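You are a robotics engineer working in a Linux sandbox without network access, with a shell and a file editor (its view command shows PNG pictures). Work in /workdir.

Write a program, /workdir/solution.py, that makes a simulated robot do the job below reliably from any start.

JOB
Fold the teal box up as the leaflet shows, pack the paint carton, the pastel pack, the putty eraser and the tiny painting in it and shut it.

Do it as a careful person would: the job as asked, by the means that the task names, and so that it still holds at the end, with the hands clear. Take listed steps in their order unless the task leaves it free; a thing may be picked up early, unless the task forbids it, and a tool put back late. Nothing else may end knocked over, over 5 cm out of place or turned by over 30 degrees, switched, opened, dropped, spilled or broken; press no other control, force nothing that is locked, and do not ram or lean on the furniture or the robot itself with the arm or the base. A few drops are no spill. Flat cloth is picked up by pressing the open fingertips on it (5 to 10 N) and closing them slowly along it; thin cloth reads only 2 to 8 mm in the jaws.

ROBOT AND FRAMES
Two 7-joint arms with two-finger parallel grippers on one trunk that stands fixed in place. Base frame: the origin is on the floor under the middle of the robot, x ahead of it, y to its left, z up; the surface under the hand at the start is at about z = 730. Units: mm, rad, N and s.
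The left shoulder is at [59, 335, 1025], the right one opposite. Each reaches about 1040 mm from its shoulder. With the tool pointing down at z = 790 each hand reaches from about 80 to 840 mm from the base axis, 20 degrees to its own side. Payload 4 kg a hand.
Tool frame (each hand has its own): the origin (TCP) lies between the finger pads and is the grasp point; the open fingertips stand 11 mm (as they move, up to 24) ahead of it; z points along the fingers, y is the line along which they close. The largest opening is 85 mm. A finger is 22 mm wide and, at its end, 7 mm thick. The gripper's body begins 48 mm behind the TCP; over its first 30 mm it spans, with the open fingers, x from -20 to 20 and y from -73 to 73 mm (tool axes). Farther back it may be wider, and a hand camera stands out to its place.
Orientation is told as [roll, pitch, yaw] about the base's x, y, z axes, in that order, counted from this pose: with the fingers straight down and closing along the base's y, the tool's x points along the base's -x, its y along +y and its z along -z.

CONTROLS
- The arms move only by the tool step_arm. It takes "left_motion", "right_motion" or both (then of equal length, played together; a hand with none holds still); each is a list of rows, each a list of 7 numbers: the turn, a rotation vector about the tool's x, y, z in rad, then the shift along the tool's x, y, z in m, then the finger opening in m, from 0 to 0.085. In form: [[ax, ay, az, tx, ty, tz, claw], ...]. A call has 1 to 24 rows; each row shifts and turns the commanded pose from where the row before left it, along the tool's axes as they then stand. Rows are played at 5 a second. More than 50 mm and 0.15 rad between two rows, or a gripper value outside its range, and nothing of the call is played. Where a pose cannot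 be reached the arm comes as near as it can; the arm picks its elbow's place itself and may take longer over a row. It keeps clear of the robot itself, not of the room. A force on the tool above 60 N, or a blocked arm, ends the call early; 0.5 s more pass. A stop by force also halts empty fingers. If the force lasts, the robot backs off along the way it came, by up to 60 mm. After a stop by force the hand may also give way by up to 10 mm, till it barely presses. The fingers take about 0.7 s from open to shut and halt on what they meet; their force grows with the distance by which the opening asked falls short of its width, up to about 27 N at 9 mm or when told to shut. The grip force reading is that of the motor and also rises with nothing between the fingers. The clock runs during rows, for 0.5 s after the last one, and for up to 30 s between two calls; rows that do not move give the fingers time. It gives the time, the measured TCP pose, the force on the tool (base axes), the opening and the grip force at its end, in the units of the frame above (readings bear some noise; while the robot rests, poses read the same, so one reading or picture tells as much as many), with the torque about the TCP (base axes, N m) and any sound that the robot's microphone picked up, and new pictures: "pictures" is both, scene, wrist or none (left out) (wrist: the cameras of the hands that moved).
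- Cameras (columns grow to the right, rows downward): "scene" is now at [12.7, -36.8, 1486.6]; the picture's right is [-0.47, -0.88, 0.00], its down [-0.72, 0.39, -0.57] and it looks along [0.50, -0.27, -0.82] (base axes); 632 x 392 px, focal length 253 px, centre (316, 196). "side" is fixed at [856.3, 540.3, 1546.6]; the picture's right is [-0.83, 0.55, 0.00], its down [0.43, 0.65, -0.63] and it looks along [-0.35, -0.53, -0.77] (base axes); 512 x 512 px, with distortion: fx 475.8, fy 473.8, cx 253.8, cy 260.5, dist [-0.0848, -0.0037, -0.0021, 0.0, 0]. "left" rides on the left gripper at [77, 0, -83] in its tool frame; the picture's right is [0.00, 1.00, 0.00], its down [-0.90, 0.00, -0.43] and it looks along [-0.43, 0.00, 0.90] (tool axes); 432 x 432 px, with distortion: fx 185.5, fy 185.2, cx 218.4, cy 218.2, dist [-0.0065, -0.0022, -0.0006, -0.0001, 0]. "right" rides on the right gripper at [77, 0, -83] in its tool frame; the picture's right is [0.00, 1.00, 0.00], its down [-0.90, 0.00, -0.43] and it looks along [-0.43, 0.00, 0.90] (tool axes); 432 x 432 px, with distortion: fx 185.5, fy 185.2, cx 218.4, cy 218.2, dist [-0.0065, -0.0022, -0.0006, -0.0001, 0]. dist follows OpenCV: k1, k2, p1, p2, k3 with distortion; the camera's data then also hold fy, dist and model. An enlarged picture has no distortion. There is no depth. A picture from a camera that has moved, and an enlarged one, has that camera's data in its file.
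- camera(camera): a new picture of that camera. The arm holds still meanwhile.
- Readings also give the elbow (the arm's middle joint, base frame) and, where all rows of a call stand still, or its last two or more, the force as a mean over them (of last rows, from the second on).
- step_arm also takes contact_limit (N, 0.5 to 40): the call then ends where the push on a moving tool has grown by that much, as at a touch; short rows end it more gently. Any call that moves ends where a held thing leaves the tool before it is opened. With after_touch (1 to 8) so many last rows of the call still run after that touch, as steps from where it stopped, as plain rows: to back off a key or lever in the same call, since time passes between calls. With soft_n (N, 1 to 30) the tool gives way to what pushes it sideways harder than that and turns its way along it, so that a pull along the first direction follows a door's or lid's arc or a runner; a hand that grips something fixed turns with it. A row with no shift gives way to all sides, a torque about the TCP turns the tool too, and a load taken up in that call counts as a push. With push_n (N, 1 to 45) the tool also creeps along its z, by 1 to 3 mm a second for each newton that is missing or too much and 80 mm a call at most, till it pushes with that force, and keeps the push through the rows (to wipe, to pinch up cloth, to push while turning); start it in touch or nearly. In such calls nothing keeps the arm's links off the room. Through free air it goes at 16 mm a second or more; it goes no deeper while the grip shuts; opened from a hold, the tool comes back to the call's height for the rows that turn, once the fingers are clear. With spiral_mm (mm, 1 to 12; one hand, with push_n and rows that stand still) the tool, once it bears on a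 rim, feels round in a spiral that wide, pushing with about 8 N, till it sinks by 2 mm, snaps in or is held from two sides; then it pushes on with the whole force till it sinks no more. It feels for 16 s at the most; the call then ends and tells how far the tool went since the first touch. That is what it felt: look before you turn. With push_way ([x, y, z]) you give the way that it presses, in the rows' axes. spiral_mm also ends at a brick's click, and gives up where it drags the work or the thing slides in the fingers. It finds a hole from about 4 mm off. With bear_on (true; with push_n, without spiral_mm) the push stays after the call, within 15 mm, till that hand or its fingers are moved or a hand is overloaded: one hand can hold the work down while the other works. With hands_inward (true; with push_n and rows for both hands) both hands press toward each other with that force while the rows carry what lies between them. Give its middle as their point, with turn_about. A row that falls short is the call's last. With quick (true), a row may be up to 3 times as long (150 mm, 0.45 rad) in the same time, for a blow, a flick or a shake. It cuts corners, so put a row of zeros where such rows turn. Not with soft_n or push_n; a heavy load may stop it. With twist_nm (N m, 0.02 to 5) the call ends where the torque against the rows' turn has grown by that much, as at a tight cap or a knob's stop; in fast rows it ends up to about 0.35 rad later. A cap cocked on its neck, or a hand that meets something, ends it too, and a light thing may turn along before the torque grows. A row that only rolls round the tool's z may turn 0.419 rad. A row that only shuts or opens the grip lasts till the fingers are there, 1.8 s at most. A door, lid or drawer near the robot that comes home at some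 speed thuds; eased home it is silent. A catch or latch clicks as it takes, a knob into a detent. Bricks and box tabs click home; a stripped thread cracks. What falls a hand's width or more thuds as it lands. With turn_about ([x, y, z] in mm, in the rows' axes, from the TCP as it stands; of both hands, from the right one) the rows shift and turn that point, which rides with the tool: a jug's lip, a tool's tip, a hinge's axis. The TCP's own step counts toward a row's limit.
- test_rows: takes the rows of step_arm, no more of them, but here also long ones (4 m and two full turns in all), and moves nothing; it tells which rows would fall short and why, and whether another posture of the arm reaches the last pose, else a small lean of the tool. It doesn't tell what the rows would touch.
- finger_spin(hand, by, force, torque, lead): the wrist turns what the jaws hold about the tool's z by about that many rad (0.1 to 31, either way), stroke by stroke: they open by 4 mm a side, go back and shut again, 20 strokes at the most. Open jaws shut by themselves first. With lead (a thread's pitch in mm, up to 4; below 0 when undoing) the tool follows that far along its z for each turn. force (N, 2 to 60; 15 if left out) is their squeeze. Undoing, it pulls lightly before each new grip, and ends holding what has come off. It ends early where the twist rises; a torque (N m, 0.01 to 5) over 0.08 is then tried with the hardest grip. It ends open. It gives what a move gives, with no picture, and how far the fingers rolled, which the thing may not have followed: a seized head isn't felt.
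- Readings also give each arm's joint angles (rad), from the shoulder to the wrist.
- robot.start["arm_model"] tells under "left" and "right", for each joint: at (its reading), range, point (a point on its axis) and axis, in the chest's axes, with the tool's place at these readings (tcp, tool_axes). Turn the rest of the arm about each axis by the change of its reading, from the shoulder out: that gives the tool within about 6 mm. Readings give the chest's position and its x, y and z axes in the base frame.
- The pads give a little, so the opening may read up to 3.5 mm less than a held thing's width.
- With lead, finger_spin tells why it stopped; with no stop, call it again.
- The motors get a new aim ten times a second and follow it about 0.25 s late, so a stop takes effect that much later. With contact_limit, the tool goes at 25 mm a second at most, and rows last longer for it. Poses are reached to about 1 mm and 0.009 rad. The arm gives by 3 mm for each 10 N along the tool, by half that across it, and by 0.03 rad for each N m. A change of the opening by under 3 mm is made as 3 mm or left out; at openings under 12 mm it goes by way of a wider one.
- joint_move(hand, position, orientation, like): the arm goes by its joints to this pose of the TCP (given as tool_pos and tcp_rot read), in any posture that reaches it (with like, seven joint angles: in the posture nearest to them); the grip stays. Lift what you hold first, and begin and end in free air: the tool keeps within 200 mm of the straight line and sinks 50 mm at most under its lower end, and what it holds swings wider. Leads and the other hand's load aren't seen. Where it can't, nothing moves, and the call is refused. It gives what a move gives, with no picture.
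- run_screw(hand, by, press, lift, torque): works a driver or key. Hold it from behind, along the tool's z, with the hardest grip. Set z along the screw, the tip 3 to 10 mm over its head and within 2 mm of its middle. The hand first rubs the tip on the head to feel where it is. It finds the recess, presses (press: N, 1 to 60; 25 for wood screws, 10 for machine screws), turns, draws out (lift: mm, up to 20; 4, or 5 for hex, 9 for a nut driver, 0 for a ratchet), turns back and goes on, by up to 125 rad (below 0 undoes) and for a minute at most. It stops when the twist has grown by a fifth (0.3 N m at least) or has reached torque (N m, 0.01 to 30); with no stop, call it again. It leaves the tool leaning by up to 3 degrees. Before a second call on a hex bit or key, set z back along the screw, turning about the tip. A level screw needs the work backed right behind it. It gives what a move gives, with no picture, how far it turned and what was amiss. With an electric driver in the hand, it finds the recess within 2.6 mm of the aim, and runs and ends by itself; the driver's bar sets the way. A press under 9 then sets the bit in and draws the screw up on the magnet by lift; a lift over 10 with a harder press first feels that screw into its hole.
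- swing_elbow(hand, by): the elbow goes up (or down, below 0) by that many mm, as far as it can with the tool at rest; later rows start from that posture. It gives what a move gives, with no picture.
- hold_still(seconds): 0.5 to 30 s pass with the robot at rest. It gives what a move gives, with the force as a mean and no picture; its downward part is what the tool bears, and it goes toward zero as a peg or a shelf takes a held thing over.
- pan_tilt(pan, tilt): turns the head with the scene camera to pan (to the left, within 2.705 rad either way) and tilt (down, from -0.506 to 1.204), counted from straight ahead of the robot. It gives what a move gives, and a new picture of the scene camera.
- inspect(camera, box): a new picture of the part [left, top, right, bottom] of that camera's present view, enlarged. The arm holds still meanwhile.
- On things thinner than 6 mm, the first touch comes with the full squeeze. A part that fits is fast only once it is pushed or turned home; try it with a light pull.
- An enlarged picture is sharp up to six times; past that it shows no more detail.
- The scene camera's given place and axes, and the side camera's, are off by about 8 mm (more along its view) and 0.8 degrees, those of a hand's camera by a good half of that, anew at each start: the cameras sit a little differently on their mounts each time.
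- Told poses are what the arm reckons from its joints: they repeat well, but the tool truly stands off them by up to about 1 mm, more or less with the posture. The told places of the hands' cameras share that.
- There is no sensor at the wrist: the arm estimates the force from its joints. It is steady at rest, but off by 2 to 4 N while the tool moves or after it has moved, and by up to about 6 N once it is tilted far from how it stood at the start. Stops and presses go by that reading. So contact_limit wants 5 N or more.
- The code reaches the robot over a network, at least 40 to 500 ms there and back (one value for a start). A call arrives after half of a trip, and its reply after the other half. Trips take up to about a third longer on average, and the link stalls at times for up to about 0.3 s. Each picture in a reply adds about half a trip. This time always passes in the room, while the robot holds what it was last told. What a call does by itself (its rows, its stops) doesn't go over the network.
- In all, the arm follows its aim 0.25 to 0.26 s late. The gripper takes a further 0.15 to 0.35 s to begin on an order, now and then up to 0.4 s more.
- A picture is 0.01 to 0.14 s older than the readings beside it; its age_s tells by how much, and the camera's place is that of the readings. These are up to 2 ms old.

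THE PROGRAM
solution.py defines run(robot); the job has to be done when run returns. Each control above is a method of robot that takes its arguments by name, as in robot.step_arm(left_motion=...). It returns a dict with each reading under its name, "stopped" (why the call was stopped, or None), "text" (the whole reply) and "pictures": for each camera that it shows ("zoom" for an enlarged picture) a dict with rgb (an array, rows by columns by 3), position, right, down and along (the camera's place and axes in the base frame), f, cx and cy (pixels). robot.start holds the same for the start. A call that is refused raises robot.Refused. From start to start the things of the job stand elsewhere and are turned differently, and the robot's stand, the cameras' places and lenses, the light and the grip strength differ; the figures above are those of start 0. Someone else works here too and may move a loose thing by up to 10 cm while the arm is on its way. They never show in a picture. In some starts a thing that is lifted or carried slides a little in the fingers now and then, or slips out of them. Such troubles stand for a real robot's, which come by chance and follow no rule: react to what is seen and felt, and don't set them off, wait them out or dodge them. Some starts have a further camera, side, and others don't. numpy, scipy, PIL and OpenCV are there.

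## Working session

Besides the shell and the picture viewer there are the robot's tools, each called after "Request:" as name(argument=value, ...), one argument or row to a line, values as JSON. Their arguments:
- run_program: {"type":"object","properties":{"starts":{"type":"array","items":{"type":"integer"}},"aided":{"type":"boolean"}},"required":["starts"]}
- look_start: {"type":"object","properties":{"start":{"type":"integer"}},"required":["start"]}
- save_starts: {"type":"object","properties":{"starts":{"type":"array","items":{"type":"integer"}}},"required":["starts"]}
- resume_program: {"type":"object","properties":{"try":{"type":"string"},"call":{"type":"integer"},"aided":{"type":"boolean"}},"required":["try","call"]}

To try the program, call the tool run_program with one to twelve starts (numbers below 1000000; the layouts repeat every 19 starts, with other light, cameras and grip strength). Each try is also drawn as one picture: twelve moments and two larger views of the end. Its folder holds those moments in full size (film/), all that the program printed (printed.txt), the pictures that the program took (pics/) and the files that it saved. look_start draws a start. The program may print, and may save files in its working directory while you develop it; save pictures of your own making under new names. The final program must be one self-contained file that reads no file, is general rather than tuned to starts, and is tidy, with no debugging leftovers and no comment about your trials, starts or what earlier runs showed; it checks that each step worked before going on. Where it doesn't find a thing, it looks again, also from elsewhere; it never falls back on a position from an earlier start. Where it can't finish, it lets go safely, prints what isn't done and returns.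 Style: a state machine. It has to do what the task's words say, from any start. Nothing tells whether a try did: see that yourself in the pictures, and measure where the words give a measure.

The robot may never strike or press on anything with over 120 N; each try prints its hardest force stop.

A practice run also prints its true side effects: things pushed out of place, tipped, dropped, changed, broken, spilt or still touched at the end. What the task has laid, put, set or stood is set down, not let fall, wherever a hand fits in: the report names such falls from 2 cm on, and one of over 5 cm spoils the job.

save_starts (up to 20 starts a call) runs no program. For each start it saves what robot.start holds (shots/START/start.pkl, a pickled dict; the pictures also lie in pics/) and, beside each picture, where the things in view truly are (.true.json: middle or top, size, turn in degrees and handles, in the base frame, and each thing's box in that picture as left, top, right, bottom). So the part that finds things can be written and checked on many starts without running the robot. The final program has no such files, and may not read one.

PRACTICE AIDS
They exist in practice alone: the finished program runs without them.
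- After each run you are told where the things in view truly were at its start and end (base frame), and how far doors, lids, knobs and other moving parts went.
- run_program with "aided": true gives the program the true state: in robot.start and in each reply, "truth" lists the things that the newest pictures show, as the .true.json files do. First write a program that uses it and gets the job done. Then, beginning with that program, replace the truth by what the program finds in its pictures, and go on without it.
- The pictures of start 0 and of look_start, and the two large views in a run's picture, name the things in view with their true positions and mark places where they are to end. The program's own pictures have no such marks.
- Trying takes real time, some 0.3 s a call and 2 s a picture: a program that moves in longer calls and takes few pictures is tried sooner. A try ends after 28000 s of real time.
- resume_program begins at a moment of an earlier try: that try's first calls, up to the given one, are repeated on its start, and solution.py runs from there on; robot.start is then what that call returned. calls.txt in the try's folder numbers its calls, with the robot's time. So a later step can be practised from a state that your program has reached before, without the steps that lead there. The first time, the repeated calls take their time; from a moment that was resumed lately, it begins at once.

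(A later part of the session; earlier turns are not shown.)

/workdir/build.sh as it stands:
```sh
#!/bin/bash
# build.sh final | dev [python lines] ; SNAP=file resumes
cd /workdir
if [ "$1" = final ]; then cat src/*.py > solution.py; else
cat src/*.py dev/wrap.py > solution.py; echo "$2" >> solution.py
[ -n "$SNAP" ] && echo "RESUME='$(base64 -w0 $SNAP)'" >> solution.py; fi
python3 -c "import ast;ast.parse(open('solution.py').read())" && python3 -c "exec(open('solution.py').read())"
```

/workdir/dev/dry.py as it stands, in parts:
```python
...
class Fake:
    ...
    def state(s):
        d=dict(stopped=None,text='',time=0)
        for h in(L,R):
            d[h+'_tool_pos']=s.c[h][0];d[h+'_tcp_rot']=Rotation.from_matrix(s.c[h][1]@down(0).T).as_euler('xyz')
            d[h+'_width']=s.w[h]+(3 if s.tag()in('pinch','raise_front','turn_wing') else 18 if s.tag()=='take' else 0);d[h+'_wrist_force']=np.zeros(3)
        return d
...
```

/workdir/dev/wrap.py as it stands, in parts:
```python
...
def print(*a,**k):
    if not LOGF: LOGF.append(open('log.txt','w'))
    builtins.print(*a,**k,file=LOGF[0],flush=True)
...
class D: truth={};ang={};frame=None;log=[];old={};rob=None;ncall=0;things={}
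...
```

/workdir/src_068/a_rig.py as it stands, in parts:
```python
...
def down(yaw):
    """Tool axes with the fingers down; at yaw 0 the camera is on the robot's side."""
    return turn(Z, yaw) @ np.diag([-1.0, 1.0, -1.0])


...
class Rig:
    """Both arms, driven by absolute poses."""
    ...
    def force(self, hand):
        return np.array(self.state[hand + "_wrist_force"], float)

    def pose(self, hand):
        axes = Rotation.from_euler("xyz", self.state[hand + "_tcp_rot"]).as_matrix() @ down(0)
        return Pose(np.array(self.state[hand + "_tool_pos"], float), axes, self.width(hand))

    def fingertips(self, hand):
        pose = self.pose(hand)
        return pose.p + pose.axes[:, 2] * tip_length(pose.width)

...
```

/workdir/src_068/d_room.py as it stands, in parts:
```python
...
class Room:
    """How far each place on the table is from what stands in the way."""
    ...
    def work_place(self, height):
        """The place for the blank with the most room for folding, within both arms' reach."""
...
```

Request:
run_program(
  starts=[144,135,139,137,138,134],
  aided=true,
)

```text
start 144: the program ran to its end; ended at 1147 s after 461 calls; force stops 0; side effects: none; picture: runs/069_start144/film.png
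truly, at the start (base frame, mm): teal box middle [397.0, 15.0, 731.0], turned -2.0 degrees; paint carton middle [353.0, -354.0, 740.0], turned -177.0 degrees; teal box inside top [397.0, 17.0, 733.0], turned -2.0 degrees; pastel pack middle [300.0, -237.0, 739.0], turned 62.0 degrees; putty eraser middle [406.0, -223.0, 738.0], turned -170.0 degrees; tiny painting middle [624.0, -404.0, 738.0], turned 60.0 degrees; teal box front wall middle [393.0, -91.0, 731.0], turned to -0.0 degrees (shut 90.0, open 0.0); teal box wall top middle [392.0, -118.0, 731.0], turned to -0.0 degrees (shut 90.0, open 0.0); teal box left side middle [271.0, 20.0, 731.0], turned to 0.0 degrees (shut 90.0, open 0.0); teal box inner wall middle [391.0, -145.0, 731.0], turned to -0.0 degrees (shut 90.0, open 0.0); teal box left front ear middle [268.0, -88.0, 731.0], turned to -0.0 degrees (shut 90.0, open 0.0); teal box back wall middle [401.0, 121.0, 731.0], turned to -0.0 degrees (shut 90.0, open 0.0); teal box right side middle [523.0, 10.0, 731.0], turned to 0.0 degrees (shut 90.0, open 0.0); teal box right front ear middle [518.0, -97.0, 731.0], turned to -0.0 degrees (shut 90.0, open 0.0); teal box left back ear middle [276.0, 125.0, 731.0], turned to 0.0 degrees (shut 90.0, open 0.0); teal box right back ear middle [526.0, 115.0, 731.0], turned to 0.0 degrees (shut 90.0, open 0.0)
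truly, at the end (base frame, mm): teal box middle [362.0, 188.0, 731.0], turned -1.0 degrees; paint carton middle [305.0, 190.0, 743.0], turned 89.0 degrees; teal box inside top [362.0, 190.0, 733.0], turned -1.0 degrees; pastel pack middle [362.0, 168.0, 742.0], turned 90.0 degrees; putty eraser middle [363.0, 228.0, 741.0], turned 179.0 degrees; tiny painting middle [420.0, 186.0, 741.0], turned 89.0 degrees; teal box wall top middle [361.0, 109.0, 780.0], turned to 86.6 degrees (shut 90.0, open 0.0); teal box front wall middle [361.0, 106.0, 756.0], turned to 89.4 degrees (shut 90.0, open 0.0); teal box inner wall middle [361.0, 113.0, 756.0], turned to 92.5 degrees (shut 90.0, open 0.0); teal box lid flap middle [361.0, 118.0, 756.0], turned to 85.8 degrees (shut 90.0, open 0.0); teal box right front ear middle [434.0, 109.0, 756.0], turned to 89.6 degrees (shut 90.0, open 0.0); teal box left front ear middle [289.0, 110.0, 756.0], turned to 89.6 degrees (shut 90.0, open 0.0); teal box lid middle [362.0, 195.0, 778.0], turned to 93.9 degrees (shut 90.0, open 0.0); box leaflet middle [679.0, -93.0, 863.0], turned -94.0 degrees; teal box right side middle [464.0, 187.0, 756.0], turned to 89.4 degrees (shut 90.0, open 0.0); teal box right lid wing middle [459.0, 191.0, 759.0], turned to 91.1 degrees (shut 90.0, open 0.0)
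truly, parts that move: teal box front wall turns from 90 (shut) to 0 (open) degrees: -0 at the start, -0.1 to 90.6 on the way, 89.4 at the end; teal box wall top turns from 90 (shut) to 0 (open) degrees: -0 at the start, -0 to 89.8 on the way, 86.6 at the end; teal box left side turns from 90 (shut) to 0 (open) degrees: 0 at the start, 0 to 146.6 on the way, 89.4 at the end; teal box inner wall turns from 90 (shut) to 0 (open) degrees: -0 at the start, -0 to 124.3 on the way, 92.5 at the end; teal box left front ear turns from 90 (shut) to 0 (open) degrees: -0 at the start, -27.9 to 147.2 on the way, 89.6 at the end; teal box back wall turns from 90 (shut) to 0 (open) degrees: -0 at the start, -1.1 to 90.5 on the way, 87.5 at the end; teal box right side turns from 90 (shut) to 0 (open) degrees: 0 at the start, 0 to 142.5 on the way, 89.4 at the end; teal box right front ear turns from 90 (shut) to 0 (open) degrees: -0 at the start, -18 to 146.1 on the way, 89.6 at the end
END done #461 t1147 FW=89 WT=87 LS=89 IW=92 LFE=90 BW=88 RS=89 RFE=90 LBE=89 RBE=89 FL=86 RWg=91 LID=94 LWg=90 | survey1 place2 sides6 front_ears3 front_wall3 roll1 tabs1 back_ears3 flap2 back_wall2 wing_room1 wings5 pack6 pick6 put4 shut1 | stops 0

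start 135: the program ran to its end; ended at 1192 s after 469 calls; force stops 0; side effects: none; picture: runs/069_start135/film.png
truly, at the start (base frame, mm): teal box middle [421.0, -7.0, 731.0], turned 25.0 degrees; paint carton middle [366.0, -389.0, 740.0], turned 125.0 degrees; teal box inside top [420.0, -5.0, 733.0], turned 25.0 degrees; pastel pack middle [494.0, -445.0, 739.0], turned 76.0 degrees; putty eraser middle [522.0, -294.0, 738.0], turned -139.0 degrees; tiny painting middle [671.0, -291.0, 738.0], turned -116.0 degrees; teal box left side middle [308.0, -61.0, 731.0], turned to 0.0 degrees (shut 90.0, open 0.0); teal box back wall middle [376.0, 89.0, 731.0], turned to -0.0 degrees (shut 90.0, open 0.0); teal box left back ear middle [263.0, 34.0, 731.0], turned to 0.0 degrees (shut 90.0, open 0.0); teal box front wall middle [466.0, -102.0, 731.0], turned to -0.0 degrees (shut 90.0, open 0.0); teal box left front ear middle [354.0, -158.0, 731.0], turned to -0.0 degrees (shut 90.0, open 0.0); teal box wall top middle [478.0, -127.0, 731.0], turned to -0.0 degrees (shut 90.0, open 0.0); teal box right side middle [535.0, 47.0, 731.0], turned to 0.0 degrees (shut 90.0, open 0.0); teal box inner wall middle [490.0, -151.0, 731.0], turned to -0.0 degrees (shut 90.0, open 0.0); teal box right back ear middle [489.0, 142.0, 731.0], turned to 0.0 degrees (shut 90.0, open 0.0); teal box lid middle [333.0, 179.0, 731.0], turned to -0.0 degrees (shut 90.0, open 0.0)
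truly, at the end (base frame, mm): teal box middle [398.0, 167.0, 731.0], turned -1.0 degrees; paint carton middle [342.0, 168.0, 743.0], turned 89.0 degrees; teal box inside top [398.0, 169.0, 733.0], turned -1.0 degrees; pastel pack middle [398.0, 148.0, 742.0], turned 89.0 degrees; putty eraser middle [400.0, 211.0, 741.0], turned 179.0 degrees; tiny painting middle [454.0, 166.0, 741.0], turned -91.0 degrees; teal box wall top middle [397.0, 89.0, 780.0], turned to 85.9 degrees (shut 90.0, open 0.0); teal box front wall middle [396.0, 86.0, 756.0], turned to 89.4 degrees (shut 90.0, open 0.0); teal box inner wall middle [397.0, 93.0, 756.0], turned to 93.4 degrees (shut 90.0, open 0.0); teal box lid flap middle [397.0, 97.0, 755.0], turned to 85.1 degrees (shut 90.0, open 0.0); teal box right front ear middle [469.0, 88.0, 756.0], turned to 89.6 degrees (shut 90.0, open 0.0); teal box left front ear middle [324.0, 91.0, 756.0], turned to 89.6 degrees (shut 90.0, open 0.0); teal box lid middle [398.0, 175.0, 777.0], turned to 94.3 degrees (shut 90.0, open 0.0); teal box right side middle [500.0, 165.0, 756.0], turned to 89.5 degrees (shut 90.0, open 0.0); teal box right lid wing middle [496.0, 170.0, 759.0], turned to 87.8 degrees (shut 90.0, open 0.0); teal box left side middle [296.0, 170.0, 756.0], turned to 89.4 degrees (shut 90.0, open 0.0)
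truly, parts that move: teal box left side turns from 90 (shut) to 0 (open) degrees: 0 at the start, -0.2 to 146.5 on the way, 89.4 at the end; teal box back wall turns from 90 (shut) to 0 (open) degrees: -0 at the start, -1.2 to 90.5 on the way, 87.5 at the end; teal box left back ear turns from 90 (shut) to 0 (open) degrees: 0 at the start, -27.9 to 147 on the way, 89.4 at the end; teal box front wall turns from 90 (shut) to 0 (open) degrees: -0 at the start, -0.1 to 90.6 on the way, 89.4 at the end; teal box left front ear turns from 90 (shut) to 0 (open) degrees: -0 at the start, -27.9 to 146.6 on the way, 89.6 at the end; teal box wall top turns from 90 (shut) to 0 (open) degrees: -0 at the start, -0 to 90.1 on the way, 85.9 at the end; teal box right side turns from 90 (shut) to 0 (open) degrees: 0 at the start, -0.2 to 141.7 on the way, 89.5 at the end; teal box inner wall turns from 90 (shut) to 0 (open) degrees: -0 at the start, -0 to 124 on the way, 93.4 at the end
END done #469 t1192 LS=89 BW=88 LBE=89 FW=89 LFE=90 WT=86 RS=90 IW=93 RBE=90 LID=94 RWg=88 FL=85 RFE=90 LWg=95 | survey1 place3 sides5 front_ears4 front_wall3 roll1 tabs1 back_ears3 flap2 back_wall2 wing_room1 wings5 pack5 pick4 put4 shut1 | stops 0

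start 139: the program ran to its end; ended at 1104 s after 436 calls; force stops 0; side effects: none; picture: runs/069_start139/film.png
truly, at the start (base frame, mm): teal box middle [396.0, 131.0, 731.0], turned -35.0 degrees; paint carton middle [427.0, -140.0, 740.0], turned -109.0 degrees; teal box inside top [397.0, 132.0, 733.0], turned -35.0 degrees; pastel pack middle [340.0, -249.0, 739.0], turned 49.0 degrees; putty eraser middle [524.0, -224.0, 738.0], turned 142.0 degrees; tiny painting middle [444.0, -316.0, 738.0], turned -167.0 degrees; teal box right back ear middle [559.0, 145.0, 731.0], turned to 0.0 degrees (shut 90.0, open 0.0); teal box right side middle [499.0, 58.0, 731.0], turned to 0.0 degrees (shut 90.0, open 0.0); box leaflet middle [714.0, -3.0, 863.0], turned -99.0 degrees; teal box back wall middle [457.0, 217.0, 731.0], turned to -0.0 degrees (shut 90.0, open 0.0); teal box right lid wing middle [611.0, 235.0, 731.0], turned to 0.0 degrees (shut 90.0, open 0.0); teal box right front ear middle [437.0, -29.0, 731.0], turned to -0.0 degrees (shut 90.0, open 0.0); teal box lid middle [515.0, 299.0, 731.0], turned to 0.0 degrees (shut 90.0, open 0.0); teal box front wall middle [335.0, 44.0, 731.0], turned to -0.0 degrees (shut 90.0, open 0.0); teal box wall top middle [319.0, 22.0, 731.0], turned to -0.0 degrees (shut 90.0, open 0.0); teal box inner wall middle [304.0, 0.0, 731.0], turned to 0.0 degrees (shut 90.0, open 0.0)
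truly, at the end (base frame, mm): teal box middle [404.0, 128.0, 731.0], turned -11.0 degrees; paint carton middle [349.0, 140.0, 743.0], turned -102.0 degrees; teal box inside top [405.0, 130.0, 733.0], turned -11.0 degrees; pastel pack middle [401.0, 109.0, 742.0], turned 78.0 degrees; putty eraser middle [414.0, 171.0, 741.0], turned 168.0 degrees; tiny painting middle [460.0, 117.0, 741.0], turned -102.0 degrees; teal box wall top middle [389.0, 51.0, 780.0], turned to 86.8 degrees (shut 90.0, open 0.0); teal box right front ear middle [460.0, 37.0, 756.0], turned to 89.6 degrees (shut 90.0, open 0.0); teal box front wall middle [388.0, 48.0, 756.0], turned to 89.4 degrees (shut 90.0, open 0.0); teal box inner wall middle [390.0, 55.0, 756.0], turned to 92.4 degrees (shut 90.0, open 0.0); teal box lid flap middle [390.0, 59.0, 756.0], turned to 85.9 degrees (shut 90.0, open 0.0); teal box left front ear middle [318.0, 66.0, 756.0], turned to 89.6 degrees (shut 90.0, open 0.0); teal box lid middle [406.0, 135.0, 778.0], turned to 93.8 degrees (shut 90.0, open 0.0); teal box right side middle [504.0, 108.0, 756.0], turned to 89.4 degrees (shut 90.0, open 0.0); teal box right lid wing middle [501.0, 113.0, 759.0], turned to 88.5 degrees (shut 90.0, open 0.0); box leaflet middle [714.0, -3.0, 863.0], turned -99.0 degrees
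truly, parts that move: teal box right back ear turns from 90 (shut) to 0 (open) degrees: 0 at the start, -17.9 to 147.8 on the way, 89.4 at the end; teal box right side turns from 90 (shut) to 0 (open) degrees: 0 at the start, 0 to 142.5 on the way, 89.4 at the end; teal box back wall turns from 90 (shut) to 0 (open) degrees: -0 at the start, -0.9 to 90.5 on the way, 87.4 at the end; teal box right lid wing turns from 90 (shut) to 0 (open) degrees: 0 at the start, 0 to 149.1 on the way, 88.5 at the end; teal box right front ear turns from 90 (shut) to 0 (open) degrees: -0 at the start, -17.9 to 141.7 on the way, 89.6 at the end; teal box lid turns from 90 (shut) to 0 (open) degrees: 0 at the start, -0.5 to 93.8 on the way, 93.8 at the end; teal box front wall turns from 90 (shut) to 0 (open) degrees: -0 at the start, -0.1 to 90.6 on the way, 89.4 at the end; teal box wall top turns from 90 (shut) to 0 (open) degrees: -0 at the start, -0 to 89.6 on the way, 86.8 at the end
END done #436 t1104 RBE=89 RS=89 BW=87 RWg=88 RFE=90 LID=94 FW=89 WT=87 IW=92 LWg=88 FL=86 LBE=89 LS=89 LFE=90 | survey1 place2 sides5 front_ears3 front_wall3 roll1 tabs1 back_ears3 flap2 back_wall2 wing_room1 wings5 pack5 pick4 put4 shut1 | stops 0

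start 137: the program ran to its end; ended at 1207 s after 468 calls; force stops 0; side effects: none; picture: runs/069_start137/film.png
truly, at the start (base frame, mm): teal box middle [599.0, 22.0, 731.0], turned 12.0 degrees; paint carton middle [458.0, -424.0, 740.0], turned -99.0 degrees; teal box inside top [599.0, 24.0, 733.0], turned 12.0 degrees; pastel pack middle [465.0, -272.0, 739.0], turned 24.0 degrees; putty eraser middle [353.0, -44.0, 738.0], turned -130.0 degrees; tiny painting middle [599.0, -314.0, 738.0], turned 41.0 degrees; teal box back wall middle [577.0, 125.0, 731.0], turned to -0.0 degrees (shut 90.0, open 0.0); teal box left back ear middle [454.0, 98.0, 731.0], turned to 0.0 degrees (shut 90.0, open 0.0); teal box left side middle [476.0, -4.0, 731.0], turned to 0.0 degrees (shut 90.0, open 0.0); teal box lid middle [556.0, 224.0, 731.0], turned to 0.0 degrees (shut 90.0, open 0.0); teal box left lid wing middle [442.0, 202.0, 731.0], turned to 0.0 degrees (shut 90.0, open 0.0); teal box front wall middle [621.0, -82.0, 731.0], turned to -0.0 degrees (shut 90.0, open 0.0); teal box right back ear middle [700.0, 151.0, 731.0], turned to 0.0 degrees (shut 90.0, open 0.0); teal box right side middle [722.0, 48.0, 731.0], turned to 0.0 degrees (shut 90.0, open 0.0); teal box left front ear middle [499.0, -110.0, 731.0], turned to -0.0 degrees (shut 90.0, open 0.0); teal box wall top middle [627.0, -108.0, 731.0], turned to -0.0 degrees (shut 90.0, open 0.0)
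truly, at the end (base frame, mm): teal box middle [486.0, 108.0, 731.0], turned -3.0 degrees; paint carton middle [432.0, 109.0, 743.0], turned 86.0 degrees; teal box inside top [487.0, 109.0, 733.0], turned -3.0 degrees; pastel pack middle [487.0, 89.0, 742.0], turned -93.0 degrees; putty eraser middle [490.0, 150.0, 741.0], turned 177.0 degrees; tiny painting middle [546.0, 106.0, 741.0], turned 87.0 degrees; teal box wall top middle [483.0, 29.0, 780.0], turned to 86.2 degrees (shut 90.0, open 0.0); teal box front wall middle [483.0, 26.0, 756.0], turned to 89.4 degrees (shut 90.0, open 0.0); teal box inner wall middle [483.0, 33.0, 756.0], turned to 92.9 degrees (shut 90.0, open 0.0); teal box lid flap middle [483.0, 38.0, 756.0], turned to 85.9 degrees (shut 90.0, open 0.0); teal box right front ear middle [555.0, 26.0, 756.0], turned to 89.6 degrees (shut 90.0, open 0.0); teal box left front ear middle [410.0, 33.0, 756.0], turned to 89.6 degrees (shut 90.0, open 0.0); teal box lid middle [487.0, 115.0, 778.0], turned to 93.8 degrees (shut 90.0, open 0.0); teal box right lid wing middle [582.0, 108.0, 759.0], turned to 94.8 degrees (shut 90.0, open 0.0); teal box right side middle [588.0, 103.0, 756.0], turned to 89.4 degrees (shut 90.0, open 0.0); teal box left lid wing middle [391.0, 117.0, 759.0], turned to 92.6 degrees (shut 90.0, open 0.0)
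truly, parts that move: teal box back wall turns from 90 (shut) to 0 (open) degrees: -0 at the start, -1.1 to 90.6 on the way, 87.5 at the end; teal box left back ear turns from 90 (shut) to 0 (open) degrees: 0 at the start, -38.1 to 146.3 on the way, 89.5 at the end; teal box left side turns from 90 (shut) to 0 (open) degrees: 0 at the start, 0 to 149 on the way, 89.1 at the end; teal box lid turns from 90 (shut) to 0 (open) degrees: 0 at the start, -0.9 to 93.8 on the way, 93.8 at the end; teal box left lid wing turns from 90 (shut) to 0 (open) degrees: 0 at the start, -0.3 to 155.8 on the way, 92.6 at the end; teal box front wall turns from 90 (shut) to 0 (open) degrees: -0 at the start, -0.1 to 90.6 on the way, 89.4 at the end; teal box right back ear turns from 90 (shut) to 0 (open) degrees: 0 at the start, -13.4 to 147.7 on the way, 89.5 at the end; teal box right side turns from 90 (shut) to 0 (open) degrees: 0 at the start, 0 to 141 on the way, 89.4 at the end
END done #468 t1206 BW=88 LBE=89 LS=89 LID=94 LWg=93 FW=89 RBE=90 RS=89 LFE=90 WT=86 FL=86 IW=93 RWg=95 RFE=90 | survey1 place2 sides6 front_ears3 front_wall3 roll1 tabs1 back_ears3 flap3 back_wall2 wing_room1 wings5 pack5 pick4 put4 shut1 | stops 0

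start 138: the program ran to its end; ended at 443 s after 184 calls; force stops 0; side effects: none; picture: runs/069_start138/film.png
truly, at the start (base frame, mm): teal box middle [590.0, -10.0, 731.0], turned -4.0 degrees; paint carton middle [646.0, -318.0, 740.0], turned 36.0 degrees; teal box inside top [590.0, -9.0, 733.0], turned -4.0 degrees; pastel pack middle [550.0, -450.0, 739.0], turned 19.0 degrees; putty eraser middle [789.0, -275.0, 738.0], turned 154.0 degrees; tiny painting middle [781.0, -464.0, 738.0], turned -92.0 degrees; teal box left side middle [465.0, -2.0, 731.0], turned to 0.0 degrees (shut 90.0, open 0.0); teal box left back ear middle [471.0, 103.0, 731.0], turned to 0.0 degrees (shut 90.0, open 0.0); teal box left front ear middle [458.0, -109.0, 731.0], turned to -0.0 degrees (shut 90.0, open 0.0); teal box back wall middle [597.0, 95.0, 731.0], turned to -0.0 degrees (shut 90.0, open 0.0); teal box front wall middle [583.0, -116.0, 731.0], turned to -0.0 degrees (shut 90.0, open 0.0); teal box wall top middle [581.0, -143.0, 731.0], turned to -0.0 degrees (shut 90.0, open 0.0); teal box left lid wing middle [488.0, 206.0, 731.0], turned to 0.0 degrees (shut 90.0, open 0.0); teal box inner wall middle [580.0, -170.0, 731.0], turned to 0.0 degrees (shut 90.0, open 0.0); teal box lid middle [603.0, 196.0, 731.0], turned to 0.0 degrees (shut 90.0, open 0.0); teal box right side middle [715.0, -18.0, 731.0], turned to 0.0 degrees (shut 90.0, open 0.0)
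truly, at the end (base frame, mm): teal box middle [569.0, 78.0, 731.0], turned 0.0 degrees; paint carton middle [646.0, -318.0, 740.0], turned 36.0 degrees; teal box inside top [569.0, 80.0, 733.0], turned 0.0 degrees; pastel pack middle [550.0, -450.0, 739.0], turned 19.0 degrees; putty eraser middle [789.0, -275.0, 738.0], turned 154.0 degrees; tiny painting middle [781.0, -464.0, 738.0], turned -92.0 degrees; teal box front wall middle [569.0, -28.0, 732.0], turned to 0.1 degrees (shut 90.0, open 0.0); teal box wall top middle [569.0, -55.0, 732.0], turned to -0.0 degrees (shut 90.0, open 0.0); teal box left front ear middle [444.0, -30.0, 732.0], turned to 0.0 degrees (shut 90.0, open 0.0); teal box inner wall middle [570.0, -82.0, 732.0], turned to -0.0 degrees (shut 90.0, open 0.0); teal box left side middle [443.0, 78.0, 732.0], turned to 0.2 degrees (shut 90.0, open 0.0); teal box right front ear middle [695.0, -29.0, 732.0], turned to 0.0 degrees (shut 90.0, open 0.0); teal box back wall middle [568.0, 184.0, 732.0], turned to 0.0 degrees (shut 90.0, open 0.0); teal box right back ear middle [694.0, 184.0, 732.0], turned to 0.2 degrees (shut 90.0, open 0.0); teal box right side middle [695.0, 79.0, 732.0], turned to 0.0 degrees (shut 90.0, open 0.0); teal box left back ear middle [443.0, 183.0, 732.0], turned to 0.2 degrees (shut 90.0, open 0.0)
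truly, parts that move: teal box left side turns from 90 (shut) to 0 (open) degrees: 0 at the start, 0 to 0.2 on the way, 0.2 at the end; teal box left back ear turns from 90 (shut) to 0 (open) degrees: 0 at the start, 0 to 0.2 on the way, 0.2 at the end; teal box left front ear turns from 90 (shut) to 0 (open) degrees: -0 at the start, -0 to -0 on the way, 0 at the end; teal box back wall turns from 90 (shut) to 0 (open) degrees: -0 at the start, -0 to 0.1 on the way, 0 at the end; teal box front wall turns from 90 (shut) to 0 (open) degrees: -0 at the start, -0 to 0.2 on the way, 0.1 at the end; teal box wall top turns from 90 (shut) to 0 (open) degrees: -0 at the start, -0 to -0 on the way, -0 at the end; teal box left lid wing turns from 90 (shut) to 0 (open) degrees: 0 at the start, 0 to 0 on the way, 0 at the end; teal box inner wall turns from 90 (shut) to 0 (open) degrees: 0 at the start, 0 to 0 on the way, -0 at the end
END sides #184 t443 LS=0 LBE=0 LFE=0 BW=0 FW=0 WT=-0 LWg=0 IW=-0 LID=0 RS=0 FL=-0 RWg=-0 RBE=0 RFE=0 | survey1 place2 sides13 | stops 0  GIVEUP the step 'sides' keeps failing

start 134: the program ran to its end; ended at 1188 s after 469 calls; force stops 0; side effects: none; picture: runs/069_start134/film.png
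truly, at the start (base frame, mm): teal box middle [501.0, 121.0, 731.0], turned 147.0 degrees; paint carton middle [511.0, -327.0, 740.0], turned 153.0 degrees; teal box inside top [500.0, 120.0, 733.0], turned 147.0 degrees; pastel pack middle [509.0, -236.0, 739.0], turned -37.0 degrees; putty eraser middle [564.0, -136.0, 738.0], turned 138.0 degrees; tiny painting middle [748.0, -311.0, 738.0], turned -100.0 degrees; teal box front wall middle [559.0, 210.0, 731.0], turned to -0.0 degrees (shut 90.0, open 0.0); teal box wall top middle [573.0, 233.0, 731.0], turned to -0.0 degrees (shut 90.0, open 0.0); teal box inner wall middle [588.0, 256.0, 731.0], turned to -0.0 degrees (shut 90.0, open 0.0); teal box right front ear middle [454.0, 280.0, 731.0], turned to -0.0 degrees (shut 90.0, open 0.0); teal box right side middle [396.0, 189.0, 731.0], turned to 0.0 degrees (shut 90.0, open 0.0); teal box left front ear middle [665.0, 144.0, 731.0], turned to -0.0 degrees (shut 90.0, open 0.0); teal box left side middle [607.0, 53.0, 731.0], turned to 0.0 degrees (shut 90.0, open 0.0); teal box back wall middle [444.0, 32.0, 731.0], turned to -0.0 degrees (shut 90.0, open 0.0); teal box right back ear middle [339.0, 101.0, 731.0], turned to 0.0 degrees (shut 90.0, open 0.0); teal box left back ear middle [550.0, -35.0, 731.0], turned to 0.0 degrees (shut 90.0, open 0.0)
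truly, at the end (base frame, mm): teal box middle [456.0, 116.0, 731.0], turned -1.0 degrees; paint carton middle [402.0, 117.0, 743.0], turned 90.0 degrees; teal box inside top [456.0, 117.0, 733.0], turned -1.0 degrees; pastel pack middle [459.0, 99.0, 742.0], turned -91.0 degrees; putty eraser middle [457.0, 157.0, 741.0], turned 180.0 degrees; tiny painting middle [515.0, 117.0, 741.0], turned -90.0 degrees; teal box wall top middle [455.0, 37.0, 780.0], turned to 86.0 degrees (shut 90.0, open 0.0); teal box front wall middle [455.0, 34.0, 756.0], turned to 89.4 degrees (shut 90.0, open 0.0); teal box inner wall middle [456.0, 41.0, 756.0], turned to 93.1 degrees (shut 90.0, open 0.0); teal box lid flap middle [456.0, 45.0, 757.0], turned to 86.2 degrees (shut 90.0, open 0.0); teal box right front ear middle [528.0, 36.0, 756.0], turned to 89.6 degrees (shut 90.0, open 0.0); teal box left front ear middle [383.0, 38.0, 756.0], turned to 89.6 degrees (shut 90.0, open 0.0); teal box lid middle [456.0, 123.0, 778.0], turned to 93.5 degrees (shut 90.0, open 0.0); teal box right side middle [558.0, 115.0, 756.0], turned to 89.4 degrees (shut 90.0, open 0.0); teal box right lid wing middle [554.0, 119.0, 760.0], turned to 87.7 degrees (shut 90.0, open 0.0); teal box left lid wing middle [359.0, 121.0, 760.0], turned to 87.7 degrees (shut 90.0, open 0.0)
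truly, parts that move: teal box front wall turns from 90 (shut) to 0 (open) degrees: -0 at the start, -0.2 to 90.6 on the way, 89.4 at the end; teal box wall top turns from 90 (shut) to 0 (open) degrees: -0 at the start, -0 to 89.7 on the way, 86 at the end; teal box inner wall turns from 90 (shut) to 0 (open) degrees: -0 at the start, -0 to 124.2 on the way, 93.1 at the end; teal box right front ear turns from 90 (shut) to 0 (open) degrees: -0 at the start, -13.7 to 146.9 on the way, 89.6 at the end; teal box right side turns from 90 (shut) to 0 (open) degrees: 0 at the start, -0.2 to 141.1 on the way, 89.4 at the end; teal box left front ear turns from 90 (shut) to 0 (open) degrees: -0 at the start, -27.9 to 143.8 on the way, 89.6 at the end; teal box left side turns from 90 (shut) to 0 (open) degrees: 0 at the start, -0.2 to 146.7 on the way, 89.1 at the end; teal box back wall turns from 90 (shut) to 0 (open) degrees: -0 at the start, -1.1 to 90.5 on the way, 87.4 at the end
END done #469 t1188 FW=89 WT=86 IW=93 RFE=90 RS=89 LFE=90 LS=89 BW=87 RBE=89 LBE=89 LWg=87 FL=86 LID=94 RWg=88 | survey1 place3 sides5 front_ears3 front_wall3 roll1 tabs1 back_ears3 flap2 back_wall2 wing_room1 wings5 pack6 pick6 put4 shut1 | stops 0
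```

```bash
cd /workdir && cut -c1-260 runs/069_start138/log.txt | head -70
```

```text
== survey #0 t0 <paint  q0.89 e[-2.3  1.1] 0> <pastel q0.86 e[ 0.5 -0.2] 0> <putty  q0.89 e[ 2.9 -1.4] 0> <tiny p q0.88 e[0.8 2.1] -2>
== place #31 t77
  #40 sh 1.00 mv [ 1.  -0.4] err [1.4 1. ] -0.3 |  |
== place #40 t102
== sides #40 t102
  #43 sh 0.94 mv [-0.3 -0. ] err [1.1 0.9] -0.2 |  |
  #47 sh 0.95 mv [ 0.3 -0.2] err [1.4 0.8] -0.2 |  |
   lift (5.3,0.3 F1,4) (-2.7,0.3 F2,3) (-5.5,2.7 F3,4) (-9.8,3.1 F3,4) (-13.6,3.1 F3,5) (-17.9,3.1 F3,5) (-53.4,48.2 F-0,1)
  #58 sh 0.97 mv [-0.3  0.4] err [1.2 1.2] -0.2 |  | RS 2/0
== sides #58 t145
   lift (5.3,0.4 F0,3) (-2.7,0.9 F3,3) (-5.6,2.7 F3,6) (-10.6,3.0 F2,4) (-14.6,3.2 F2,4) (-18.4,3.0 F3,5) (-53.5,49.2 F2,-0)
  #69 sh 0.95 mv [ 0.3 -0.3] err [1.5 0.9] -0.2 |  | RS 2/0
== sides #69 t171
   lift (4.9,0.4 F-2,4) (-3.1,0.3 F3,3) (-5.7,2.8 F4,5) (-10.4,3.1 F4,5) (-13.8,3.3 F3,4) (-17.5,3.1 F4,4) (-54.0,48.0 F2,2)
  #80 sh 0.96 mv [-0.2  0.2] err [1.3 1.1] -0.2 |  | RS 2/0
== sides #80 t197
   lift (3.8,0.3 F-0,3) (-2.7,0.7 F1,3) (-6.2,3.0 F2,5) (-9.9,3.3 F2,5) (-14.3,3.2 F2,6) (-18.7,3.2 F1,4) (-54.4,51.1 F1,0)
  #91 sh 0.96 mv [-0.1 -0. ] err [1.2 1.1] -0.2 |  | RS 2/0
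== sides #91 t223
   lift (3.1,0.3 F1,3) (-2.1,0.7 F3,3) (-5.1,2.7 F4,4) (-8.9,3.4 F5,4) (-13.4,3.0 F4,3) (-17.5,3.4 F4,2) (-52.6,48.2 F1,2)
  #102 sh 0.96 mv [-0.2 -0.1] err [1.1 1. ] -0.2 |  | RS 2/0
== sides #102 t249
   lift (5.2,0.5 F0,4) (-3.2,1.1 F1,3) (-6.1,3.0 F1,4) (-10.3,3.2 F1,4) (-13.4,3.3 F2,5) (-18.0,3.2 F3,4) (-54.0,48.8 F1,-1)
  #113 sh 0.97 mv [-0.1 -0.1] err [1.  0.9] -0.2 |  | RS 4/0
== sides #113 t275
   lift (6.3,0.4 F2,3) (-3.4,0.7 F3,4) (-7.1,3.1 F4,5) (-10.4,3.0 F2,5) (-14.6,3.3 F2,5) (-19.0,3.2 F3,5) (-55.6,51.1 F2,-1)
  #124 sh 0.97 mv [0.2 0.2] err [1.2 0.9] -0.2 |  | RS 2/0
== sides #124 t302
   lift (4.4,0.3 F-1,2) (-3.3,1.0 F2,3) (-6.5,3.0 F3,5) (-10.7,3.3 F4,5) (-15.7,3.0 F2,3) (-51.6,51.6 F1,1)
  #134 sh 0.96 mv [ 0.1 -0.1] err [1.3 0.8] -0.2 |  | RS 2/0
== sides #134 t326
   lift (3.2,0.3 F-1,2) (-2.2,1.0 F2,4) (-5.5,3.0 F2,4) (-10.4,3.2 F2,4) (-14.2,3.1 F2,3) (-18.4,3.2 F2,4) (-53.8,49.7 F2,-0)
  #145 sh 0.96 mv [ 0.1 -0.1] err [1.4 0.8] -0.2 |  | RS 4/0
== sides #145 t353
   lift (3.9,0.4 F-0,5) (-2.4,0.6 F3,5) (-5.3,2.6 F4,6) (-9.8,3.2 F6,6) (-14.3,3.5 F5,6) (-49.2,49.6 F4,0)
  #155 sh 0.96 mv [-0.1  0.1] err [1.3 0.8] -0.3 |  | RS 2/0
== sides #155 t377
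   lift (3.5,0.3 F0,4) (-3.0,0.7 F3,5) (-5.4,2.7 F4,6) (-9.5,3.1 F4,7) (-14.6,3.3 F3,5) (-17.9,3.2 F4,5) (-53.0,49.6 F1,1)
  #166 sh 0.96 mv [-0.2  0.1] err [1.1 0.9] -0.3 |  | RS 2/0
== sides #166 t403
   lift (5.5,0.4 F0,4) (-3.6,0.5 F1,4) (-6.2,3.1 F5,6) (-9.8,3.3 F4,5) (-14.4,3.2 F4,4) (-18.7,3.1 F4,4) (-53.8,50.0 F1,1)
  #177 sh 0.96 mv [-0.  0.] err [1.1 0.9] -0.3 |  | RS 2/0
== sides #177 t429
GIVEUP the step 'sides' keeps failing

END sides #184 t443 LS=0 LBE=0 LFE=0 BW=0 FW=0 WT=-0 LWg=0 IW=-0 LID=0 RS=0 FL=-0 RWg=-0 RBE=0 RFE=0
```

View /workdir/runs/069_start138/film.png

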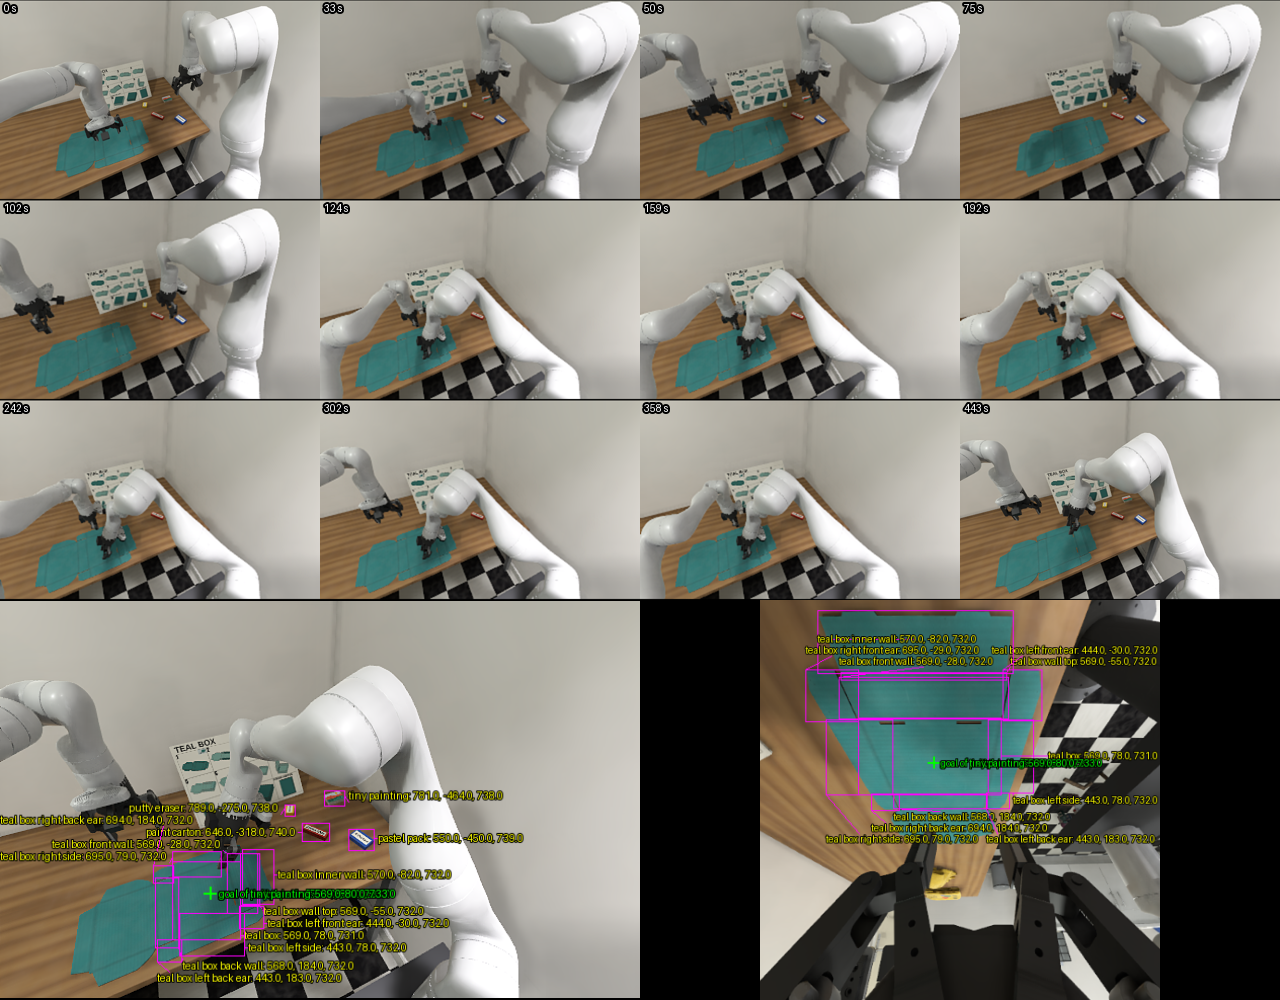

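```bash
cd /workdir && for d in runs/069* runs/06[0-4]*; do echo "$d $(grep -m1 -A1 ' lift' $d/log.txt | tr '\n' ' ' | sed 's/#.*| RS/RS/' | cut -c1-190)"; done
```

```text
runs/069_start134    lift (5.4,0.3 F1,-1) (-1.8,0.1 F3,3) (-2.7,0.8 F9,-0) (-3.6,2.5 F13,-0) (-4.4,2.7 F16,-1) (-4.9,3.6 F18,0) (-5.8,5.1 F18,0) (-6.2,5.6 F19,1) (-38.7,45.7 F7,8)   RS 32/35 
runs/069_start135    lift (3.8,0.7 F0,1) (-1.3,0.2 F3,2) (-1.6,0.3 F8,1) (-2.4,1.0 F11,0) (-3.0,1.9 F16,0) (-3.6,3.5 F17,0) (-4.1,3.3 F18,0) (-35.0,44.7 F7,10)   RS 30/33 
runs/069_start137    lift (6.2,0.2 F1,2) (-1.6,0.0 F4,4) (-2.6,0.7 F11,0) (-2.9,1.9 F15,0) (-3.6,3.0 F17,0) (-4.1,3.4 F19,0) (-36.5,45.6 F8,10)   RS 32/34 
runs/069_start138    lift (5.3,0.3 F1,4) (-2.7,0.3 F2,3) (-5.5,2.7 F3,4) (-9.8,3.1 F3,4) (-13.6,3.1 F3,5) (-17.9,3.1 F3,5) (-53.4,48.2 F-0,1)   RS 2/0 
runs/069_start139    lift (6.9,0.3 F0,-0) (-1.3,0.0 F3,0) (-2.0,0.0 F9,-1) (-2.5,1.5 F14,-1) (-3.1,2.9 F17,-1) (-3.7,3.9 F18,-1) (-36.1,45.3 F8,10)   RS 30/34 
runs/069_start144    lift (5.1,0.1 F-2,1) (-1.4,0.0 F2,3) (-1.9,0.2 F6,2) (-2.4,2.5 F11,-0) (-3.2,3.0 F14,-0) (-3.8,4.0 F14,0) (-5.1,4.5 F18,-0) (-36.6,44.7 F6,11)   RS 32/34 
runs/060_start46    lift (5.5,-0.1 F0,0) (-0.8,-0.1 F6,-0) (-1.8,0.4 F11,-2) (-2.1,1.9 F15,-2) (-2.6,2.7 F17,-2) (-3.1,3.2 F19,-3) (-34.9,45.0 F9,7)   RS 31/34 
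runs/060_start47    lift (4.2,0.1 F0,0) (-0.4,0.2 F6,1) (-1.5,1.5 F11,-2) (-1.9,2.0 F16,-1) (-2.4,3.3 F18,-1) (-36.0,46.1 F8,6)   RS 32/35 
runs/060_start48    lift (4.9,0.4 F-0,1) (-1.0,0.3 F3,1) (-1.9,0.3 F8,-0) (-2.6,1.8 F13,0) (-3.0,2.9 F16,0) (-3.8,3.6 F18,-1) (-35.9,45.5 F8,9)   RS 30/34 
runs/060_start51    lift (5.9,0.2 F-1,-0) (-0.8,0.1 F3,3) (-1.6,1.7 F11,-1) (-2.2,3.0 F14,-0) (-2.4,4.0 F15,-0) (-3.0,4.8 F16,1) (-3.4,4.8 F17,1) (-35.9,45.7 F7,9)   RS 30/34 
runs/060_start52    lift (4.9,0.1 F-1,1) (-1.6,-0.1 F4,3) (-2.3,0.6 F9,1) (-2.9,1.4 F13,1) (-3.3,2.7 F16,2) (-4.0,4.3 F17,2) (-36.5,45.8 F6,9)   RS 32/35 
runs/061_start39    lift (5.5,0.0 F1,-0) (-1.3,0.0 F6,2) (-2.0,1.0 F11,-1) (-2.8,2.3 F16,-1) (-3.8,3.5 F19,-1) (-37.9,46.1 F8,9)   RS 32/36 
runs/061_start53    lift (5.6,0.1 F-1,1) (-1.2,0.3 F3,3) (-2.0,1.0 F9,1) (-2.4,2.1 F13,1) (-2.8,2.3 F15,1) (-3.3,3.3 F17,1) (-36.3,45.6 F7,9)   RS 30/35 
runs/061_start54    lift (5.7,-0.3 F-1,2) (-1.9,-0.3 F3,0) (-2.2,0.4 F7,0) (-3.1,2.0 F12,-1) (-3.4,2.7 F15,-1) (-4.0,3.8 F17,-0) (-36.7,45.4 F7,7)   RS 30/35 
runs/061_start55    lift (5.4,0.4 F0,3) (-1.4,0.3 F5,2) (-2.2,0.2 F10,0) (-2.8,1.8 F15,1) (-3.1,2.5 F17,1) (-3.4,2.6 F17,1) (-43.2,38.4 F1,1)   RS 3/0 
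runs/061_start56    lift (3.7,-0.3 F0,1) (-1.7,-0.3 F3,1) (-2.5,0.2 F8,-1) (-3.1,1.3 F13,-2) (-3.7,2.3 F16,-1) (-4.0,2.7 F18,-1) (-35.5,44.7 F9,9)   RS 31/34 
runs/062_start39 
runs/063_start100    lift (5.0,0.0 F-1,2) (-1.6,-0.1 F3,2) (-2.5,0.1 F10,0) (-3.1,1.7 F15,-0) (-3.7,2.6 F16,-1) (-4.1,2.8 F18,-1) (-37.1,45.7 F7,8)   RS 31/35 
runs/063_start106    lift (4.9,0.3 F0,1) (-1.2,0.2 F4,3) (-2.2,0.3 F9,-0) (-2.8,1.6 F14,-1) (-3.2,3.1 F16,-1) (-3.6,3.0 F17,-1) (-36.1,45.3 F10,9)   RS 32/34 
runs/063_start107    lift (3.6,0.0 F3,2) (-0.7,-0.1 F9,1) (-1.2,0.1 F13,-0) (-1.8,2.1 F18,-1) (-2.0,2.1 F19,-1) (-2.7,2.7 F21,-1) (-34.5,45.2 F10,9)   RS 32/34 
runs/063_start51    lift (5.8,0.0 F-1,-1) (-1.5,0.0 F3,-1) (-1.9,0.8 F9,-0) (-2.3,2.6 F13,-0) (-2.9,3.3 F15,-0) (-3.4,4.5 F15,-1) (-3.7,4.6 F16,0) (-4.7,5.2 F18,0) (-37.8,45.8 F7,7)   RS 30/35 
runs/063_start97    lift (4.4,-0.0 F0,1) (-2.0,-0.1 F4,2) (-2.5,0.1 F8,0) (-3.2,1.1 F13,0) (-3.6,2.2 F17,2) (-4.1,3.3 F18,2) (-36.0,45.1 F9,11)   RS 31/34 
runs/063_start99    lift (4.1,0.1 F1,0) (-1.5,-0.1 F3,3) (-2.0,0.6 F8,-0) (-2.8,2.4 F13,0) (-3.2,4.6 F17,1) (-4.3,4.5 F19,-0) (-36.9,45.7 F8,8)   RS 32/34 
runs/064_start115    lift (3.6,0.1 F0,0) (-0.8,-0.1 F5,1) (-1.4,0.7 F10,-0) (-2.0,2.0 F14,0) (-2.9,2.0 F17,0) (-3.7,3.3 F18,0) (-35.5,45.0 F8,10)   RS 30/34 
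runs/064_start117    lift (3.6,0.0 F-1,-0) (-1.7,0.0 F3,-1) (-2.3,0.9 F9,-3) (-3.0,2.1 F14,-2) (-3.4,2.3 F16,-2) (-41.0,39.5 F-0,0)   RS 2/0 
runs/064_start120    lift (5.2,0.0 F0,0) (-1.8,0.0 F4,-0) (-2.2,0.5 F9,1) (-2.9,1.9 F14,-0) (-3.5,3.4 F17,-1) (-3.7,3.4 F18,-1) (-36.5,45.3 F9,9)   RS 30/34 
runs/064_start121    lift (4.6,0.1 F1,1) (-0.3,0.1 F5,3) (-1.0,1.1 F10,0) (-1.9,2.4 F14,0) (-2.8,3.3 F17,0) (-3.2,3.8 F18,0) (-3.3,3.8 F19,1) (-34.1,44.8 F8,11)   RS 31/33 
runs/064_start124    lift (4.9,0.2 F2,-2) (-1.4,0.2 F4,2) (-2.1,0.8 F8,-2) (-2.9,2.7 F13,-1) (-3.5,4.3 F18,-2) (-4.4,5.2 F19,-1) (-4.9,5.2 F19,-2) (-36.7,45.4 F8,10)   RS 31/34 
```

```bash
cd /workdir && sed -n 44,58p runs/069_start138/calls.txt | cut -c1-300; ls runs/069_start138 | head -12; for d in runs/06[0-4]*; do s=${d##*start}; [ $((s%19)) = 5 ] && echo $d && head -12 $d/log.txt | cut -c1-200; done
```

```text
44 113.9 s step_arm
45 117.0 s step_arm
46 118.7 s step_arm
47 119.1 s camera
48 124.0 s step_arm
49 125.6 s step_arm
50 127.5 s step_arm
51 128.8 s step_arm
52 130.1 s step_arm
53 131.5 s step_arm
54 132.9 s step_arm
55 137.6 s step_arm
56 140.1 s step_arm
57 144.8 s step_arm
58 145.2 s camera
calls.txt
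film
film.png
log.txt
pics
printed.txt
snap_0000_survey.bin
snap_0031_place.bin
snap_0040_place.bin
snap_0040_sides.bin
snap_0058_sides.bin
snap_0069_sides.bin
runs/063_start100

== survey #0 t0 <paint  q0.88 e[-0.9  1.3] 1> <pastel q0.84 e[0.6 0.3] 0> <putty  q0.89 e[ 2.  -1.8] 0> <tiny p q0.88 e[0.8 2.6] -2>
== place #31 t67
  #40 sh 1.00 mv [0.5 0.7] err [0.3 0.5] -0.2 |  |
== place #40 t90
== sides #40 t90
  #43 sh 0.94 mv [-0.3 -0.1] err [0.  0.6] 0.0 |  |
  #47 sh 0.94 mv [0.4 0.2] err [0.4 0.6] -0.0 |  |
   lift (5.0,0.0 F-1,2) (-1.6,-0.1 F3,2) (-2.5,0.1 F10,0) (-3.1,1.7 F15,-0) (-3.7,2.6 F16,-1) (-4.1,2.8 F18,-1) (-37.1,45.7 F7,8)
  #58 sh 0.96 mv [-0.9  0.8] err [0.3 0.8] -0.0 | RS=35 | RS 31/35
== sides #58 t128
  #67 sh 0.96 mv [ 0.  -0.1] err [0.3 0.7] -0.0 | RS=84 | RS 82/84 RFE 0/-1 RBE 0/-1
```

```bash
cd /workdir && cat > dev/x3.py <<'EOF'
_play=Rig.play
def play(s,paths,**k):
    r=_play(s,paths,**k)
    if L in paths:
        p=s.pose(L);a=s.aim[L]
        print(f"\n  #{D.ncall} tip{s.fingertips(L)} aim{a.p} p{p.p} rot{np.degrees(s.state['left_tcp_rot'])} aimrot{Rotation.from_matrix(a.axes@down(0).T).as_euler('xyz',degrees=True)} w{p.width} F{s.force(L)} T{np.array(s.state['left_wrist_torque'])*10} q{np.degrees(s.state['left_joint angles']).round()}",end='')
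    return r
Rig.play=play
MAXV=1
EOF
SNAP=runs/069_start138/snap_0058_sides.bin ./build.sh dev "$(cat dev/x3.py)"
cat > /tmp/room.py <<'EOF'
import sys,os,pickle,zlib
exec(''.join(open('/workdir/src/'+f).read() for f in sorted(os.listdir('/workdir/src'))))
for r,s in (('069_start138','snap_0031_place.bin'),('063_start100','snap_0031_place.bin')):
    d=pickle.loads(zlib.decompress(open(f'/workdir/runs/{r}/{s}','rb').read()))
    room=Room.__new__(Room);vars(room).update({k:(v.astype(float) if isinstance(v,np.ndarray) else v) for k,v in d['room'].items()})
    f=room.work_place(730);print(r,room.edge,f.origin,f.yaw,d['frame'])
    cv2.imwrite(f'/workdir/pics/room_{r}.png',cv2.resize(np.clip(room.from_any[::-1,::-1]*2+100*(room.from_any[::-1,::-1]>0),0,255).astype(np.uint8),None,fx=2,fy=2))
a=[cv2.imread(f'/workdir/pics/room_{r}.png') for r in('069_start138','063_start100')];cv2.imwrite('/workdir/pics/rooms.png',np.hstack(a))
EOF
python3 /tmp/room.py
```

```text
069_start138 400.0 [570.  80. 730.] 0 (np.float64(590.9142608294073), np.float64(-9.602762517131284), np.float64(-3.8376736900775477), np.float64(730.098852464283))
063_start100 395.0 [560.  70. 730.] 0 (np.float64(590.225961608875), np.float64(-9.697436026096458), np.float64(-3.6443760752724756), np.float64(729.7989604693659))
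```

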